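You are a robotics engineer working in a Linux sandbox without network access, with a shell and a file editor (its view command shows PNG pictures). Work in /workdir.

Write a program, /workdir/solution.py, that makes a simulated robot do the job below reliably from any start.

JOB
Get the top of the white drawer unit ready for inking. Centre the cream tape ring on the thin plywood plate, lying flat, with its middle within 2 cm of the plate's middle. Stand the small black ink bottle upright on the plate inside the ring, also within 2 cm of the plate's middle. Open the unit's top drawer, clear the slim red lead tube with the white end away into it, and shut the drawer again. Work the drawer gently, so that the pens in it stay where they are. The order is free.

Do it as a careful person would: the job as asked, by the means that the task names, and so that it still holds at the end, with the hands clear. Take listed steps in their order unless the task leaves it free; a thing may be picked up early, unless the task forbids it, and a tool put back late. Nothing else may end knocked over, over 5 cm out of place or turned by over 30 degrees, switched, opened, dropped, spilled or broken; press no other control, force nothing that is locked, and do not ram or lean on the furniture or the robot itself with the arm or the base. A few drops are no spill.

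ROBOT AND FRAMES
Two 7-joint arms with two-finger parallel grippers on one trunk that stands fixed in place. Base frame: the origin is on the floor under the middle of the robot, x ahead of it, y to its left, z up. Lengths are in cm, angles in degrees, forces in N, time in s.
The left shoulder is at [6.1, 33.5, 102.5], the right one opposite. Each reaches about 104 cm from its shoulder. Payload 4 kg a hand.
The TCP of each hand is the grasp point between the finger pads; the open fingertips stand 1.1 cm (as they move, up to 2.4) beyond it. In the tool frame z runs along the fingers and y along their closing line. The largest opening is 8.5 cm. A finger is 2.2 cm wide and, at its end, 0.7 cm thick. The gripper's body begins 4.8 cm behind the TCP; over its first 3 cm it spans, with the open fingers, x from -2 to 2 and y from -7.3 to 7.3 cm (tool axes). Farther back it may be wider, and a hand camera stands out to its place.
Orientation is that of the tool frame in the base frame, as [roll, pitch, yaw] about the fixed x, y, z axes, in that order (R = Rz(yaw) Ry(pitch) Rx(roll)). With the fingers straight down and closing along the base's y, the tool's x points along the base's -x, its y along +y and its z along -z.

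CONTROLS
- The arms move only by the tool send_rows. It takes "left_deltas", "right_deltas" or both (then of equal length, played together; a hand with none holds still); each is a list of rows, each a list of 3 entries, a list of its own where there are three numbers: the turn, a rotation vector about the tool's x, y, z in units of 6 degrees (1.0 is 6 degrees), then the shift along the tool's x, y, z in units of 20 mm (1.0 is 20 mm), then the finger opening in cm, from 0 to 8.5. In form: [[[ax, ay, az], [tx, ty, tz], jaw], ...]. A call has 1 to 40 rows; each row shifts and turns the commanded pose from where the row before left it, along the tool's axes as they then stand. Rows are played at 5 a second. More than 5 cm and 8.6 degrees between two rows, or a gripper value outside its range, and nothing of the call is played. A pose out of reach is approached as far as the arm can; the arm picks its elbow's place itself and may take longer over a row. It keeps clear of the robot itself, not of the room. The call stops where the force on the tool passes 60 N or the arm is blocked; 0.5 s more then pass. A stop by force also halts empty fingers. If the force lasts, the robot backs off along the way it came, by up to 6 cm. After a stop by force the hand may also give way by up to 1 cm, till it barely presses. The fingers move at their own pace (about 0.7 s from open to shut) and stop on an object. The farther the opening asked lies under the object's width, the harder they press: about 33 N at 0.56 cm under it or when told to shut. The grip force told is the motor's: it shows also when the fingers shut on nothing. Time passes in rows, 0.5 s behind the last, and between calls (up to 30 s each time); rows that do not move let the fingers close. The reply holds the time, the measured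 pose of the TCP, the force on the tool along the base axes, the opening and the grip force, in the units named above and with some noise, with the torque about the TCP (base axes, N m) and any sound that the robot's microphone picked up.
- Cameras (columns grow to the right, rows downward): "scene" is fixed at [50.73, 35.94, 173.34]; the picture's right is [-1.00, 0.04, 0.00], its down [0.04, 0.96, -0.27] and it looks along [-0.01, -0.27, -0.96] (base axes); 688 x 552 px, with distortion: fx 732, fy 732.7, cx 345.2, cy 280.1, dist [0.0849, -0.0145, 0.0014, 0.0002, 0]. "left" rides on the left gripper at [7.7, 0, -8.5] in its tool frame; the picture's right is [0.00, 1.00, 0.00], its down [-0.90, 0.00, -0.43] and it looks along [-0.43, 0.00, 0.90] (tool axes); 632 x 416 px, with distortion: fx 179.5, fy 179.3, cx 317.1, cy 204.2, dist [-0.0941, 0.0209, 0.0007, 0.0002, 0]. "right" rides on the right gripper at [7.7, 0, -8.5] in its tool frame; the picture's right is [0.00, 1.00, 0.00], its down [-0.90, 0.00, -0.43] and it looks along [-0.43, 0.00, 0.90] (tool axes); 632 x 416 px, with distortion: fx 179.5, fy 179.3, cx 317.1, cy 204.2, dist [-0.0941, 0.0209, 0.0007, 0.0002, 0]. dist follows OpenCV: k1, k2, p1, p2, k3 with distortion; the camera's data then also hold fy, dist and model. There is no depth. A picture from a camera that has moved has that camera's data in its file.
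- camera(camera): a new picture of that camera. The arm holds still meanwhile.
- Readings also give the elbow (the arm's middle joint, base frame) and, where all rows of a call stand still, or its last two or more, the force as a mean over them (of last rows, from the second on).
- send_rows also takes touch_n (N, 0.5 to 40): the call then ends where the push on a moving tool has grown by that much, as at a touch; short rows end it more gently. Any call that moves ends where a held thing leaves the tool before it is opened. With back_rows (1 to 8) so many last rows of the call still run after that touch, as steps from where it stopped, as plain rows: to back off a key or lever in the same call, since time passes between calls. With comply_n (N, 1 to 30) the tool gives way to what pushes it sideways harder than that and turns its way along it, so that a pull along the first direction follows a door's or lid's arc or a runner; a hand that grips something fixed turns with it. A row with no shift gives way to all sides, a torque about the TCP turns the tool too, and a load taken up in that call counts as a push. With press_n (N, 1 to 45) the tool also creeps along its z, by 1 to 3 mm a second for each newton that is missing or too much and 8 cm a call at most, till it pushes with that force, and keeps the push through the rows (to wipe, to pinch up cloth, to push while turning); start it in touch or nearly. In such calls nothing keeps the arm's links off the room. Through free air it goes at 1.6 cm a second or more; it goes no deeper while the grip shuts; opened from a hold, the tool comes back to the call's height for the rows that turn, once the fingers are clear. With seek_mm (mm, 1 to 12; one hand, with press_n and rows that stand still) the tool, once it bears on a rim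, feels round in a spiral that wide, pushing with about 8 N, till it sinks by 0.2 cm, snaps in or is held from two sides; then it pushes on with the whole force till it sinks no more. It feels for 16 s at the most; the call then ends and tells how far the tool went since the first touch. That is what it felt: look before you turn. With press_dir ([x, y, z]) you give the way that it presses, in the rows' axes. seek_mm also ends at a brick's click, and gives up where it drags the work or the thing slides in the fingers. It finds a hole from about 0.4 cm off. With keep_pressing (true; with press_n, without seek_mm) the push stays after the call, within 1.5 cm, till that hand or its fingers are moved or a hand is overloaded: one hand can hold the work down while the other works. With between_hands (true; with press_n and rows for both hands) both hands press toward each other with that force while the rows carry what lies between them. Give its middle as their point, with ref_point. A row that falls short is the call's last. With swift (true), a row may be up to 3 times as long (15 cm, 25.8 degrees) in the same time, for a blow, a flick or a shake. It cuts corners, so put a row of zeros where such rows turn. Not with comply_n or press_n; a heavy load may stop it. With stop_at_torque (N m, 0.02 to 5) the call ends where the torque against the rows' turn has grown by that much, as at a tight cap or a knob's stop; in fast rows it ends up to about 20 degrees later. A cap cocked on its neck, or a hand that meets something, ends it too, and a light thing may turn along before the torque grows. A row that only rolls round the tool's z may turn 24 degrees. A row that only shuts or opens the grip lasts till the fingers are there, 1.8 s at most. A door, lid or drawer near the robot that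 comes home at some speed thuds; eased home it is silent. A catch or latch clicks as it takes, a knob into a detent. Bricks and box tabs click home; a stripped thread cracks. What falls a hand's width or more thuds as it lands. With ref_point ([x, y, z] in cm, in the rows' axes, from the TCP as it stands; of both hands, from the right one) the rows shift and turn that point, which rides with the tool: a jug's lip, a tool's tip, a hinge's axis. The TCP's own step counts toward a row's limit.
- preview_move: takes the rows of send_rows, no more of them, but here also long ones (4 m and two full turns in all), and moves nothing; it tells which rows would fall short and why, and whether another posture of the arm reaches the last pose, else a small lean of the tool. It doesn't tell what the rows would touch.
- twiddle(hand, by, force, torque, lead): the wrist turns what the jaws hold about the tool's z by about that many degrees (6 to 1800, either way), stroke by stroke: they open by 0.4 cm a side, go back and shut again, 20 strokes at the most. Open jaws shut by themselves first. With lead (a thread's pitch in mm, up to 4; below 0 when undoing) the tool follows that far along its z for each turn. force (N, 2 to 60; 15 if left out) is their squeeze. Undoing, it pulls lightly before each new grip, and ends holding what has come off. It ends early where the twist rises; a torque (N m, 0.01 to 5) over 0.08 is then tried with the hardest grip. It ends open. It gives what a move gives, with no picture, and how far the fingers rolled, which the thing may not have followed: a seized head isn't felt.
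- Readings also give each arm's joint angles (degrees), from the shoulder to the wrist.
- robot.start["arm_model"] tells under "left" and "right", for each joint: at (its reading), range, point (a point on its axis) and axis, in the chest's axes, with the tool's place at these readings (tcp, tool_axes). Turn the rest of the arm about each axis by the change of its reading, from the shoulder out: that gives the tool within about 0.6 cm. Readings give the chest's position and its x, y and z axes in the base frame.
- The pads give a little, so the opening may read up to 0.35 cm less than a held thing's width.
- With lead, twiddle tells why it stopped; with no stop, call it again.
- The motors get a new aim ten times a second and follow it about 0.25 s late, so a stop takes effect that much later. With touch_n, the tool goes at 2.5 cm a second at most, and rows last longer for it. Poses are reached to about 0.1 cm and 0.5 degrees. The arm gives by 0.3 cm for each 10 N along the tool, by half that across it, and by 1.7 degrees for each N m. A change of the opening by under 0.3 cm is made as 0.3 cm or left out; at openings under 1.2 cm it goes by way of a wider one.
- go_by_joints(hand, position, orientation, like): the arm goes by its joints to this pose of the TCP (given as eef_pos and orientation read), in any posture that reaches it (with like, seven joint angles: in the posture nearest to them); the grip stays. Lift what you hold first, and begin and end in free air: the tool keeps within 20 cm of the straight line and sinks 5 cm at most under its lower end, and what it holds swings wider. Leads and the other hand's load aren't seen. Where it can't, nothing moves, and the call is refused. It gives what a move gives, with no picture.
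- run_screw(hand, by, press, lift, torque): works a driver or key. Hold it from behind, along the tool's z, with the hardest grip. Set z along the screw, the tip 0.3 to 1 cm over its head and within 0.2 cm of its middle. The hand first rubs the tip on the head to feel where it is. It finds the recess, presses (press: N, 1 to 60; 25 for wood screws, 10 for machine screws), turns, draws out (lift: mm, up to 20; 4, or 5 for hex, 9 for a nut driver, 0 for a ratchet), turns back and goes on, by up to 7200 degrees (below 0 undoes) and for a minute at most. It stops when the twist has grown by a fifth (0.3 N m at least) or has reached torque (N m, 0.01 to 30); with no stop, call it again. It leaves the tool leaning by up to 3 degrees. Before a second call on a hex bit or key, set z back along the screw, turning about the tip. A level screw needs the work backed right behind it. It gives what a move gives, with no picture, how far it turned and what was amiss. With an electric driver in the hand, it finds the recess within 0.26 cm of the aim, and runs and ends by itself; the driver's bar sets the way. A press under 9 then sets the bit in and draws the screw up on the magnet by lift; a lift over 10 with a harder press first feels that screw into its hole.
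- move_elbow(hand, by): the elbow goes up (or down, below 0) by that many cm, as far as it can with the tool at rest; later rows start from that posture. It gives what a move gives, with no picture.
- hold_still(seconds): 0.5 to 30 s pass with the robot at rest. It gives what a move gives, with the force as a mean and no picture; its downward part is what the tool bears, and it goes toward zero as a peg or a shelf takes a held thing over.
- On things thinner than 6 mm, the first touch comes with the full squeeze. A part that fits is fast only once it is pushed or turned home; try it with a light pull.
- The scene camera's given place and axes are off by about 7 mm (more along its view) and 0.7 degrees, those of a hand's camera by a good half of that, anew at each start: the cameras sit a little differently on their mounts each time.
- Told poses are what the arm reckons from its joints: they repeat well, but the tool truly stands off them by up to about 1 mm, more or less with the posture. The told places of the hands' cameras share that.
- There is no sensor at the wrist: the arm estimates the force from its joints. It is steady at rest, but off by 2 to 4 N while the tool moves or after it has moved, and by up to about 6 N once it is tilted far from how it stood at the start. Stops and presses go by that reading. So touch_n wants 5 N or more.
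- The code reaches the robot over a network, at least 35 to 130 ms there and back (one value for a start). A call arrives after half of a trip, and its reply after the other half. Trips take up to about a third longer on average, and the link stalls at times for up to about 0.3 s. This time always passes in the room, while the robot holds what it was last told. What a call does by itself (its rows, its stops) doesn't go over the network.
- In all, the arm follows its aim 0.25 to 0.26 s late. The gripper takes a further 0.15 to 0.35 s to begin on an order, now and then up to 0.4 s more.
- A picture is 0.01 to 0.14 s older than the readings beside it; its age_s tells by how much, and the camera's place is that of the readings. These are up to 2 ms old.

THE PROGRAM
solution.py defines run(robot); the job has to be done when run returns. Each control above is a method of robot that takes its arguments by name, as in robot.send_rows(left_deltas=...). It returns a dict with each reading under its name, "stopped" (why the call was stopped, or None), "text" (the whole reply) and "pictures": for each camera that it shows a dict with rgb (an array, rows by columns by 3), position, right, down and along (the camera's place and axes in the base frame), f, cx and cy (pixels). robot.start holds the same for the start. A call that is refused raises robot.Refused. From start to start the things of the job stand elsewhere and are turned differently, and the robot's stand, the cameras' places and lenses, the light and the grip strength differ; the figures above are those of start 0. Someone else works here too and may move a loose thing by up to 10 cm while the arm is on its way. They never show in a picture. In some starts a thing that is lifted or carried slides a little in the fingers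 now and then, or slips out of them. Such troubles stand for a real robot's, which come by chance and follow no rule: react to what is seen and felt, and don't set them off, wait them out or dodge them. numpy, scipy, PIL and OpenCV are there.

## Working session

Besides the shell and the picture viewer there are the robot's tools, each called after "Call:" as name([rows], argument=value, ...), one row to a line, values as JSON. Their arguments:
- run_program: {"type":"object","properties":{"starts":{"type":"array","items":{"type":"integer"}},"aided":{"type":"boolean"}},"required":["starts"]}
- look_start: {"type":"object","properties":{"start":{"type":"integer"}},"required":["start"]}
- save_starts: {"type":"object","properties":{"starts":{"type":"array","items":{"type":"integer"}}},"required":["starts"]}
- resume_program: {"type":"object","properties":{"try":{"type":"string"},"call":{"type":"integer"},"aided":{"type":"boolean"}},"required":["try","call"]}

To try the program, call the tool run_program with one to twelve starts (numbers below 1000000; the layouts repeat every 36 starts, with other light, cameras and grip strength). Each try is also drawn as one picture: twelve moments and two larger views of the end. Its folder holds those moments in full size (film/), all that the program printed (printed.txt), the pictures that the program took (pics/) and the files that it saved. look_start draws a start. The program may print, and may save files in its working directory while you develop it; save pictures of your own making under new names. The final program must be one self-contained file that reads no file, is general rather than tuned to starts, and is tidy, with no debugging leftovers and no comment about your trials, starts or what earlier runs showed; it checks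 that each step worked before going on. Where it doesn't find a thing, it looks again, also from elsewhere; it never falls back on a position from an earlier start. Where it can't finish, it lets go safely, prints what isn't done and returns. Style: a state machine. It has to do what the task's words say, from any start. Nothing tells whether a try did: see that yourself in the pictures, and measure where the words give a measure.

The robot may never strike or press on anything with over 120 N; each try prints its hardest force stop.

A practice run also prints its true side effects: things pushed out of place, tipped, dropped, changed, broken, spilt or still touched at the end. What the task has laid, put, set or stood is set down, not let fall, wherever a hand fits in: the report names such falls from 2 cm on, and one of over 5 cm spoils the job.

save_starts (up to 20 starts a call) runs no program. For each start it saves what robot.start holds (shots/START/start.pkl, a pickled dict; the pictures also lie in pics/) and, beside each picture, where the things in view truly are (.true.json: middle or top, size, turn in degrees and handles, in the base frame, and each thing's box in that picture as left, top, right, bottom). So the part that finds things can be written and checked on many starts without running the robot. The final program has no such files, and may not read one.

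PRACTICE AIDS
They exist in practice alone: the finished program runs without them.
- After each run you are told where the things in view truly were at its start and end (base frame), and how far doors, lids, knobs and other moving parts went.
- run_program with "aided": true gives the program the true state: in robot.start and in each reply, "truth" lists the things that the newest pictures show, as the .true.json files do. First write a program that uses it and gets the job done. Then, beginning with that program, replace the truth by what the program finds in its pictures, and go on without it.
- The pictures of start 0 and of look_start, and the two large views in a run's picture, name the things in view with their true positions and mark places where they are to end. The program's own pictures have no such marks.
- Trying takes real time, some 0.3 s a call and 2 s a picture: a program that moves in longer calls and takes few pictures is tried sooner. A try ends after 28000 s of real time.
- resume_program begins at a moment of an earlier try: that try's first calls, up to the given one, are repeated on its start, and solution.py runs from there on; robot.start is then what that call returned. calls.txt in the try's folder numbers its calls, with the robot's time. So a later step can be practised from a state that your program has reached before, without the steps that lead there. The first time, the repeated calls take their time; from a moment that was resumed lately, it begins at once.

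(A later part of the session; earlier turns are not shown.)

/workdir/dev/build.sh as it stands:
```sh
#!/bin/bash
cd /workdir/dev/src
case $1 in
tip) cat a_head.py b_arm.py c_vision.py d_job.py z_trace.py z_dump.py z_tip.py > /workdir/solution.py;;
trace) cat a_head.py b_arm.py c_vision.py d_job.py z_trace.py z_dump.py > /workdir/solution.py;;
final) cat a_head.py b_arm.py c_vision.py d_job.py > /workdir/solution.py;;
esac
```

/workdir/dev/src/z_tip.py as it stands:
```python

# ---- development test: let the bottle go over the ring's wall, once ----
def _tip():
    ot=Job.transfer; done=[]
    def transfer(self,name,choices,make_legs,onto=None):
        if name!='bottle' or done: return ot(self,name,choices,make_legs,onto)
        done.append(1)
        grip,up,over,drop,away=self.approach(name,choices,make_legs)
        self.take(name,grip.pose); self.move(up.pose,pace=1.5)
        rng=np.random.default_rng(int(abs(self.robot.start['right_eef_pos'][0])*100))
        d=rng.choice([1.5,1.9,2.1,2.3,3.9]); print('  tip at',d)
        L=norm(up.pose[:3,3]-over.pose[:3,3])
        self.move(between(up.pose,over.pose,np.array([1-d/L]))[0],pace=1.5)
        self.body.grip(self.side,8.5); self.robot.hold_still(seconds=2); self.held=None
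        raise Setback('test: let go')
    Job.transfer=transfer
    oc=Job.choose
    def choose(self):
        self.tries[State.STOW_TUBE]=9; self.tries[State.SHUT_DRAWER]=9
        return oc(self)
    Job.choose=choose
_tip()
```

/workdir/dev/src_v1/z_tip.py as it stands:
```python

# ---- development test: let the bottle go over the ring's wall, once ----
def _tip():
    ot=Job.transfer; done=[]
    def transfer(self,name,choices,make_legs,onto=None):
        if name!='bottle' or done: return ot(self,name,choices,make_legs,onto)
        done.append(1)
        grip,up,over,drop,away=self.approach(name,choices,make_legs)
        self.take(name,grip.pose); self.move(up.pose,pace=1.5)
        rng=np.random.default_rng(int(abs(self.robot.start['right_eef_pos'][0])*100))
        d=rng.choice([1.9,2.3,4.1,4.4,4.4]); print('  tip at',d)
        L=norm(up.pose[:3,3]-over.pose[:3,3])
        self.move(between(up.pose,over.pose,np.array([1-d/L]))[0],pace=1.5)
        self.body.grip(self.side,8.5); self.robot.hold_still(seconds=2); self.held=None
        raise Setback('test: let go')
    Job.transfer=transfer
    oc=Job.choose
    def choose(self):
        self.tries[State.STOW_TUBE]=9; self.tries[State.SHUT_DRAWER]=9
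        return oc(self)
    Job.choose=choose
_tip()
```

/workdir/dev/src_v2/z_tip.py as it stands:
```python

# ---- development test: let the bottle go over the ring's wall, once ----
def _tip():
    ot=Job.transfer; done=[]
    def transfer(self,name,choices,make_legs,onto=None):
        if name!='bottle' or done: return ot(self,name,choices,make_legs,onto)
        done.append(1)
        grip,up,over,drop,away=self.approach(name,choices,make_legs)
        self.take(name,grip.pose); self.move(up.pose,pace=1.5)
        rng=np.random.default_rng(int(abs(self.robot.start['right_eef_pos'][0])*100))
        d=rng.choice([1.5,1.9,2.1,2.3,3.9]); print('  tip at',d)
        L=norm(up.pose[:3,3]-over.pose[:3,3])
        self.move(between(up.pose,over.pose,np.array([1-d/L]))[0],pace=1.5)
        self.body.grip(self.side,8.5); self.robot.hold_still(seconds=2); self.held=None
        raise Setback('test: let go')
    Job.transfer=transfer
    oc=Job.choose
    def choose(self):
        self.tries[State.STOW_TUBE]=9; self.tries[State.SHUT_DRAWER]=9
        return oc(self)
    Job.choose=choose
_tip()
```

```bash
cd /workdir; sed -n 1130,1716p solution.py | cut -c1-125 | head -330
```

```text
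                del self.things[name]
            return False
        new = Thing(*sighting.pose, doubt=0.012 * sighting.distance / min(sighting.score, 0.9))
        if old and name == "tube":
            new = new._replace(yaw=old.yaw + (new.yaw - old.yaw + 90) % 180 - 90)
        shift = norm(new.xy - old.xy) if old else np.inf
        if old and shift > 2 * max(new.doubt, old.doubt) and sighting.score < SURE and not self.is_gone(view, name):
            return False
        if shift > 1.5 * new.doubt or new.doubt < old.doubt:
            self.things[name] = new
        return True

    def gauge_bottle(self):
        """Fit the bottle to the latest pictures together: one alone cannot tell whether it is askew."""
        if len(self.views) < 2:
            return False
        old = self.things.get("bottle")
        score, (x, y, yaw, base, lean) = fit_bottle(self.views, old.pose if old else None)
        if score < MODELS["bottle"].least:
            return False
        new = Thing(x, y, yaw + 180 * (lean < 0), base, abs(lean) if abs(lean) > 30 else 0, doubt=1.0)
        if new.askew:
            self.things["bottle"] = new
        elif not old or old.askew or norm(new.xy - old.xy) > 2:
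            self.things["bottle"] = new._replace(base=self.ground(new.xy[None])[0])
        return True

    def track_handle(self, view):
        """Seek the top drawer's handle; a lower one may mimic it, but not alike from all sides."""
        if view.eye[0] > 2 - (self.travel or 0):
            return False
        spacings = np.maximum(0.2, 1.2 * norm(view.eye - grid(BAR_X - TRAVELS, [0], [BAR_Z])) / view.focal[0])
        poses = grid(-TRAVELS, [0], [0], [BAR_Z], [0])
        scores = match(view, MODELS["handle"], poses, spacings[:, None, None], ANYWHERE)[0]
        self.votes = self.votes + scores * (TRAVELS < 3 - view.eye[0])
        best = self.votes.argmax()
        if scores[best] < MODELS["handle"].least:
            return False
        self.travel = max(TRAVELS[best], 0.0)
        return True

    def reckon(self, travel):
        """Take the drawer's travel from the hand that has moved it."""
        self.travel = travel
        self.votes = np.maximum(1 - np.abs(TRAVELS - travel) / 1.5, 0)

    def tube_in_drawer(self, view):
        """Seek the tube where the floor was free; a red pencil elsewhere looks much like it."""
        if self.lane is None or self.travel < TUBE_RED or view.eye[0] > 0 or view.eye[2] < TOP_Z + 5:
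            return False
        floor = (FRONT_THICKNESS - self.travel, 3.0), self.lane
        return locate(view, MODELS["tube"], floor, lambda xy: np.full(len(xy), FLOOR_Z)).score > MODELS["tube"].least

    def free_spots(self, view):
        """Places for the tube on the drawer's floor, lengthwise, each with a cost for clutter."""
        front = FRONT_THICKNESS - self.travel
        spots = grid(front + np.array([10, 8.5, 11.5]), (-6.5, -5, -2.5, 0, 2.5, 5, 6.5))
        floor = grid(np.arange(front + 1, 0, 0.25), np.arange(-12.5, 12.6, 0.25), [FLOOR_Z + 0.4])
        colours = view.colours(floor)
        clutter = (np.ptp(colours, axis=1) > 0.45) | (darkness(colours) > 1.5)
        costs = np.exp(-np.abs(spots[:, 1:] - floor[:, 1]) / 2.5) @ clutter / 15 + np.abs(spots[:, 0] - front - 10) / 10
        self.lane = np.clip(spots[costs.argmin(), 1] + np.array([-7, 7]), -FLOOR_HALF_WIDTH, FLOOR_HALF_WIDTH)
        return [(costs[i] - costs.min(), spots[i]) for i in np.argsort(costs)[:5] if costs[i] < costs.min() + 3]


# ------------------------------------------------------------------------------- strokes

def pinch(xy, lowest, heading, tilt, width):
    """The pose that has the upright line through xy well within the pads' faces.

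    The fingertips, shut to the width, reach down to the lowest height.
    """
    sin, cos, tip = np.sin(np.radians(tilt)), np.cos(np.radians(tilt)), fingertip(width)
    ahead = tip * sin + np.sign(tilt) * (PAD_HALF_WIDTH * (cos - 1) - 0.4 * abs(sin))
    height = lowest + tip * cos + PAD_HALF_WIDTH * abs(sin)
    return tool_pose([*(xy - ahead * direction(heading)), height], heading, tilt)


def load_spheres(grip, centres, radius):
    """Spheres of a held thing in the tool's frame."""
    return np.c_[apply(np.linalg.inv(grip), centres), np.full(len(centres), radius)]


def thing_solid(name, thing):
    """What the hand has to keep clear of."""
    half_sizes, rounding, height = {
        "plate": ((PLATE_LENGTH / 2, PLATE_WIDTH / 2), 0.2, PLATE_HEIGHT),
        "ring": ((0, 0), RING_RADIUS + 0.3, RING_HEIGHT),
        "bottle": ((BOTTLE_HEIGHT / 2 * direction(thing.lean)[1], 0), BOTTLE_RADIUS + 0.6, BOTTLE_HEIGHT + 0.4),
        "tube": ((TUBE_LENGTH / 2, TUBE_WIDTH / 2), 0.3, TUBE_HEIGHT),
    }[name]
    return solid(thing.xy, thing.yaw, half_sizes, (thing.base, thing.base + height), rounding)


# --------------------------------------------------------------------------- state machine

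class State(Enum):
    FIND_UNIT = auto()
    SURVEY = auto()
    CHOOSE = auto()
    OPEN_DRAWER = auto()
    STOW_TUBE = auto()
    SHUT_DRAWER = auto()
    CENTRE_RING = auto()
    STAND_BOTTLE = auto()
    RECOVER = auto()
    FINISH = auto()
    END = auto()


# Viewpoints: the point aimed at, the distance, the headings that will do, and the tilt.
FRONT_VIEW = (24, 0, TOP_Z), 45, (0,), 55
PLAN_VIEW = (18, 0, TOP_Z), 30, (90, -90), 18
DRAWER_VIEW = (-5, 0, FLOOR_Z), 38, (0,), 33
SEARCH_VIEWS = [((12, -12, TOP_Z), 25, (0, 90), 18), ((12, 12, TOP_Z), 25, (0, -90), 18),
                ((34, 0, TOP_Z), 26, (0,), 33), DRAWER_VIEW]
WIDTHS = {"ring": 2 * RING_RADIUS, "bottle": 2 * BOTTLE_RADIUS, "tube": TUBE_WIDTH, "handle": BAR_WIDTH}


class Job:
    """Each state is the method of its name, which gives the next state."""

    TRIES, SETBACKS = 6, 16

    def __init__(self, robot):
        self.robot = robot
        self.body = Body(robot)
        self.scene = Scene()
        self.calibration = None
        self.view = None            # the latest picture
        self.whites = {}            # the top's colour in each camera
        self.eyes = {}              # each camera's place on its hand
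        self.side = "right"         # the arm that worked last
        self.held = None            # what that arm has gripped
        self.way_back = []          # poses that take the held thing back to where it was
        self.tries = Counter()
        self.failures = 0           # attempts in vain since a step last worked
        self.checked = False        # nothing was touched since the last survey

    def run(self):
        state = State.FIND_UNIT
        while state is not State.END:
            try:
                state = getattr(self, state.name.lower())()
            except Setback as setback:
                print(f"{state.name}: {setback}")
                self.tries[State.RECOVER] += 1
                self.failures += 1
                hopeful = self.calibration and self.tries[State.RECOVER] < self.SETBACKS
                state = State.RECOVER if hopeful else State.FINISH

    # ---- what is known

    def solids(self, without=None, travel=None):
        travel = (self.scene.travel or 0.0) if travel is None else travel
        return (furniture(self.body.base) + drawer_solids(travel)
                + [thing_solid(name, thing) for name, thing in self.scene.things.items() if name != without])

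    def free_solids(self):
        """All that a hand on its way has to pass, the handle included."""
        front = -(self.scene.travel or 0.0)
        return self.solids() + [box((front + BAR_X, front), (-BAR_HALF_LENGTH, BAR_HALF_LENGTH),
                                    (BAR_Z - 0.5, BAR_Z + 0.5), rounding=0.5)]

    def apart(self, one, another):
        things = self.scene.things
        return norm(things[one].xy - things[another].xy) if one in things and another in things else np.inf

    def bottle_in_ring(self):
        return (self.apart("bottle", "ring") < RING_BORE - BOTTLE_RADIUS + 0.6
                and not self.scene.things["bottle"].askew)

    def ring_done(self):
        return self.apart("ring", "plate") < (1.6 if self.bottle_in_ring() else 0.9)

    def bottle_done(self):
        return self.bottle_in_ring() and self.apart("bottle", "plate") < 1.6

    def drawer_shut(self):
        return self.scene.travel is not None and self.scene.travel < 0.45

    # ---- looking

    def picture(self, camera):
        return View(camera, self.robot.camera(camera=camera)["pictures"][camera], self.body)

    def look(self):
        """Take a picture with the hand that works; gives the names of what it shows."""
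        view = self.view = self.picture(self.side)
        self.calibration.place(view)
        if view.eye[2] > TOP_Z + 8 and view.open_hand and self.calibration.count(self.side) < 7:
            self.calibration.learn([view])
            self.body.set_base(self.calibration.base(self.calibration.values))
        self.balance(view)
        return self.scene.update(view)

    def balance(self, view):
        if view.balance():
            self.whites[view.camera] = view.top_colour
        view.top_colour = self.whites.get(view.camera, np.full(3, np.nanpercentile(view.white, 92)))

    def view_from(self, aim, distance, headings, tilt):
        """Bring a hand's camera as near to the viewpoint as can be, and look."""
        solids = self.free_solids()

        def make_legs(arm, heading, lean):
            T = tool_pose((0, 0, 0), heading, lean)
            T[:3, 3] = aim - apply(T, [self.eyes[arm.side] + [0, 0, distance]])[0]
            return [Leg(T, FULL_GAP, solids)]

        choices = [(abs(turn) / 20 + abs(lean - tilt) / 12, (heading + turn, lean))
                   for heading in headings for turn in range(-90, 91, 15) for lean in (5, 18, 33, 45, 55)]
        self.go_to_start(self.plan(choices, make_legs))
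        return self.look()

    # ---- moving

    def plan(self, choices, make_legs):
        """The best way for one of the arms; after failures in a row, chance has a say in it."""
        body, spread = self.body, np.clip(self.failures - 1, 0, 3)
        choices = [(cost + spread * body.rng.random(), choice) for cost, choice in choices]
        hemmed_in = {side: max(-clearance(*body.spheres(side), furniture(body.base)), 0) for side in SIDES}
        penalties = {side: (side != self.side) + hemmed_in[side] + spread * body.rng.random() for side in SIDES}
        plan = best_plan(body.arms, {side: body.joints(side) for side in SIDES}, penalties, choices, make_legs)
        if plan is None:
            raise Setback("no arm has a clear way to do it")
        return plan

    def go_to_start(self, plan):
        self.body.travel(plan.arm.side, plan.postures, self.free_solids())
        self.side = plan.arm.side
        self.body.grip(self.side, FULL_GAP)

    def move(self, target, **options):
        stopped = self.body.move(self.side, target, **options)
        if stopped:
            raise Setback(f"the {self.side} hand was stopped: {stopped}")

    def feel(self, target, pace, force):
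        """Go toward the pose till something bears; gives the distance that is left."""
        left = norm(target[:3, 3] - self.body.tcp(self.side)[:3, 3])
        for _ in range(4):
            stopped = self.body.move(self.side, target, pace=pace, ease=False, touch_n=force)
            before, left = left, norm(target[:3, 3] - self.body.tcp(self.side)[:3, 3])
            if not stopped or "left the tool" in stopped or left < 0.45 or before - left < 0.25:
                break
        return left

    def suits(self, legs, reach):
        """Whether the legs begin within reach of the hand and can be followed from there."""
        body = self.body
        legs = [legs[0]._replace(pose=body.tcp(self.side))] + legs
        shift, turn = offset(legs[0].pose, legs[1].pose)
        return (norm(shift) < reach and norm(turn) < 10 and hand_fits(legs, give=0.1)
                and follow(body.arms[self.side], (body.joints(self.side)[None], np.zeros(1)), legs, give=0.8))

    def approach(self, name, choices, make_legs):
        """Come up behind the grip, looking on the way, till the legs suit what is seen."""
        for _ in range(5):
            plan = self.plan(choices, make_legs)
            self.go_to_start(plan)
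            if name not in self.look():
                raise Setback(f"the {name} is not seen from close by")
            hover, grip, *rest = make_legs(plan.arm, *plan.choice)
            if self.suits([hover, grip, *rest], reach=2.0):
                self.body.grip(self.side, grip.gap)
                self.move(backed(grip.pose, NEAR))
                if name != "handle":
                    self.look()
                _, grip, *rest = make_legs(plan.arm, *plan.choice)
                if self.suits([grip._replace(pose=backed(grip.pose, NEAR)), grip, *rest], reach=1.0):
                    return [grip, *rest]
                self.move(hover.pose)
            self.failures += 1
        raise Setback(f"the hand does not get in place for the {name}")

    def holds(self):
        body = self.body
        return (self.held is not None and body.reading[self.side + "_finger_force"] > 2
                and 0.4 < body.gap(self.side) < WIDTHS[self.held] + 0.5)

    def check_hold(self):
        if not self.holds():
            raise Setback(f"the {self.held} is not in the fingers")

    def take(self, name, grip):
        """Bring the open fingers round the thing and shut them on it."""
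        self.checked = False
        self.move(backed(grip, NEAR - 0.5))
        if self.feel(grip, pace=0.5, force=9) > 0.5:
            raise Setback(f"the fingers met something on the way to the {name}")
        self.body.grip(self.side, WIDTHS[name] - 1.0)
        self.held, self.way_back = name, [grip]
        self.scene.things.pop(name, None)
        self.check_hold()

    def set_down(self, drop):
        """Lower the held thing till it bears; gives whether that was at the height expected."""
        if self.body.tcp(self.side)[2, 3] > drop[2, 3] + 4:
            self.move(raised(drop, 3))
        return self.feel(raised(drop, -0.35), pace=0.25, force=6) < 1.6

    def release(self, away):
        self.body.grip(self.side, away.gap)
        self.held, self.failures = None, 0
        self.move(away.pose, pace=1.5)
        self.look()

    def transfer(self, name, choices, make_legs, onto=None):
        """Take the thing, carry it, see that its place is still there, set it down and draw back."""
        grip, *carry, drop, away = self.approach(name, choices, make_legs)
        self.take(name, grip.pose)
        for leg in carry:
            self.move(leg.pose, pace=1.5)
            self.way_back.insert(0, leg.pose)
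            self.check_hold()
        if onto and self.has_moved(onto):
            raise Setback(f"the {onto} has been moved")
        if not self.set_down(drop.pose):
            raise Setback(f"the {name} does not come down")
        self.release(away)

    def has_moved(self, name):
        """Whether the thing clearly shows elsewhere, past what the hand holds."""
        view = self.picture(self.side)
        self.calibration.place(view)
        self.balance(view)
        sighting = self.scene.sight(view, name)
        return sighting.score > 0.7 and norm(sighting.pose[:2] - self.scene.thing(name).xy) > 1.2
```

```bash
cd /workdir; dev/build.sh final; cp solution.py dev/final_037.py; python -m pyflakes solution.py 2>/dev/null; awk 'length>120' solution.py | wc -l; grep -n -E "truth|open\(|pickle|start [0-9]" solution.py | head
```

```text
0
```

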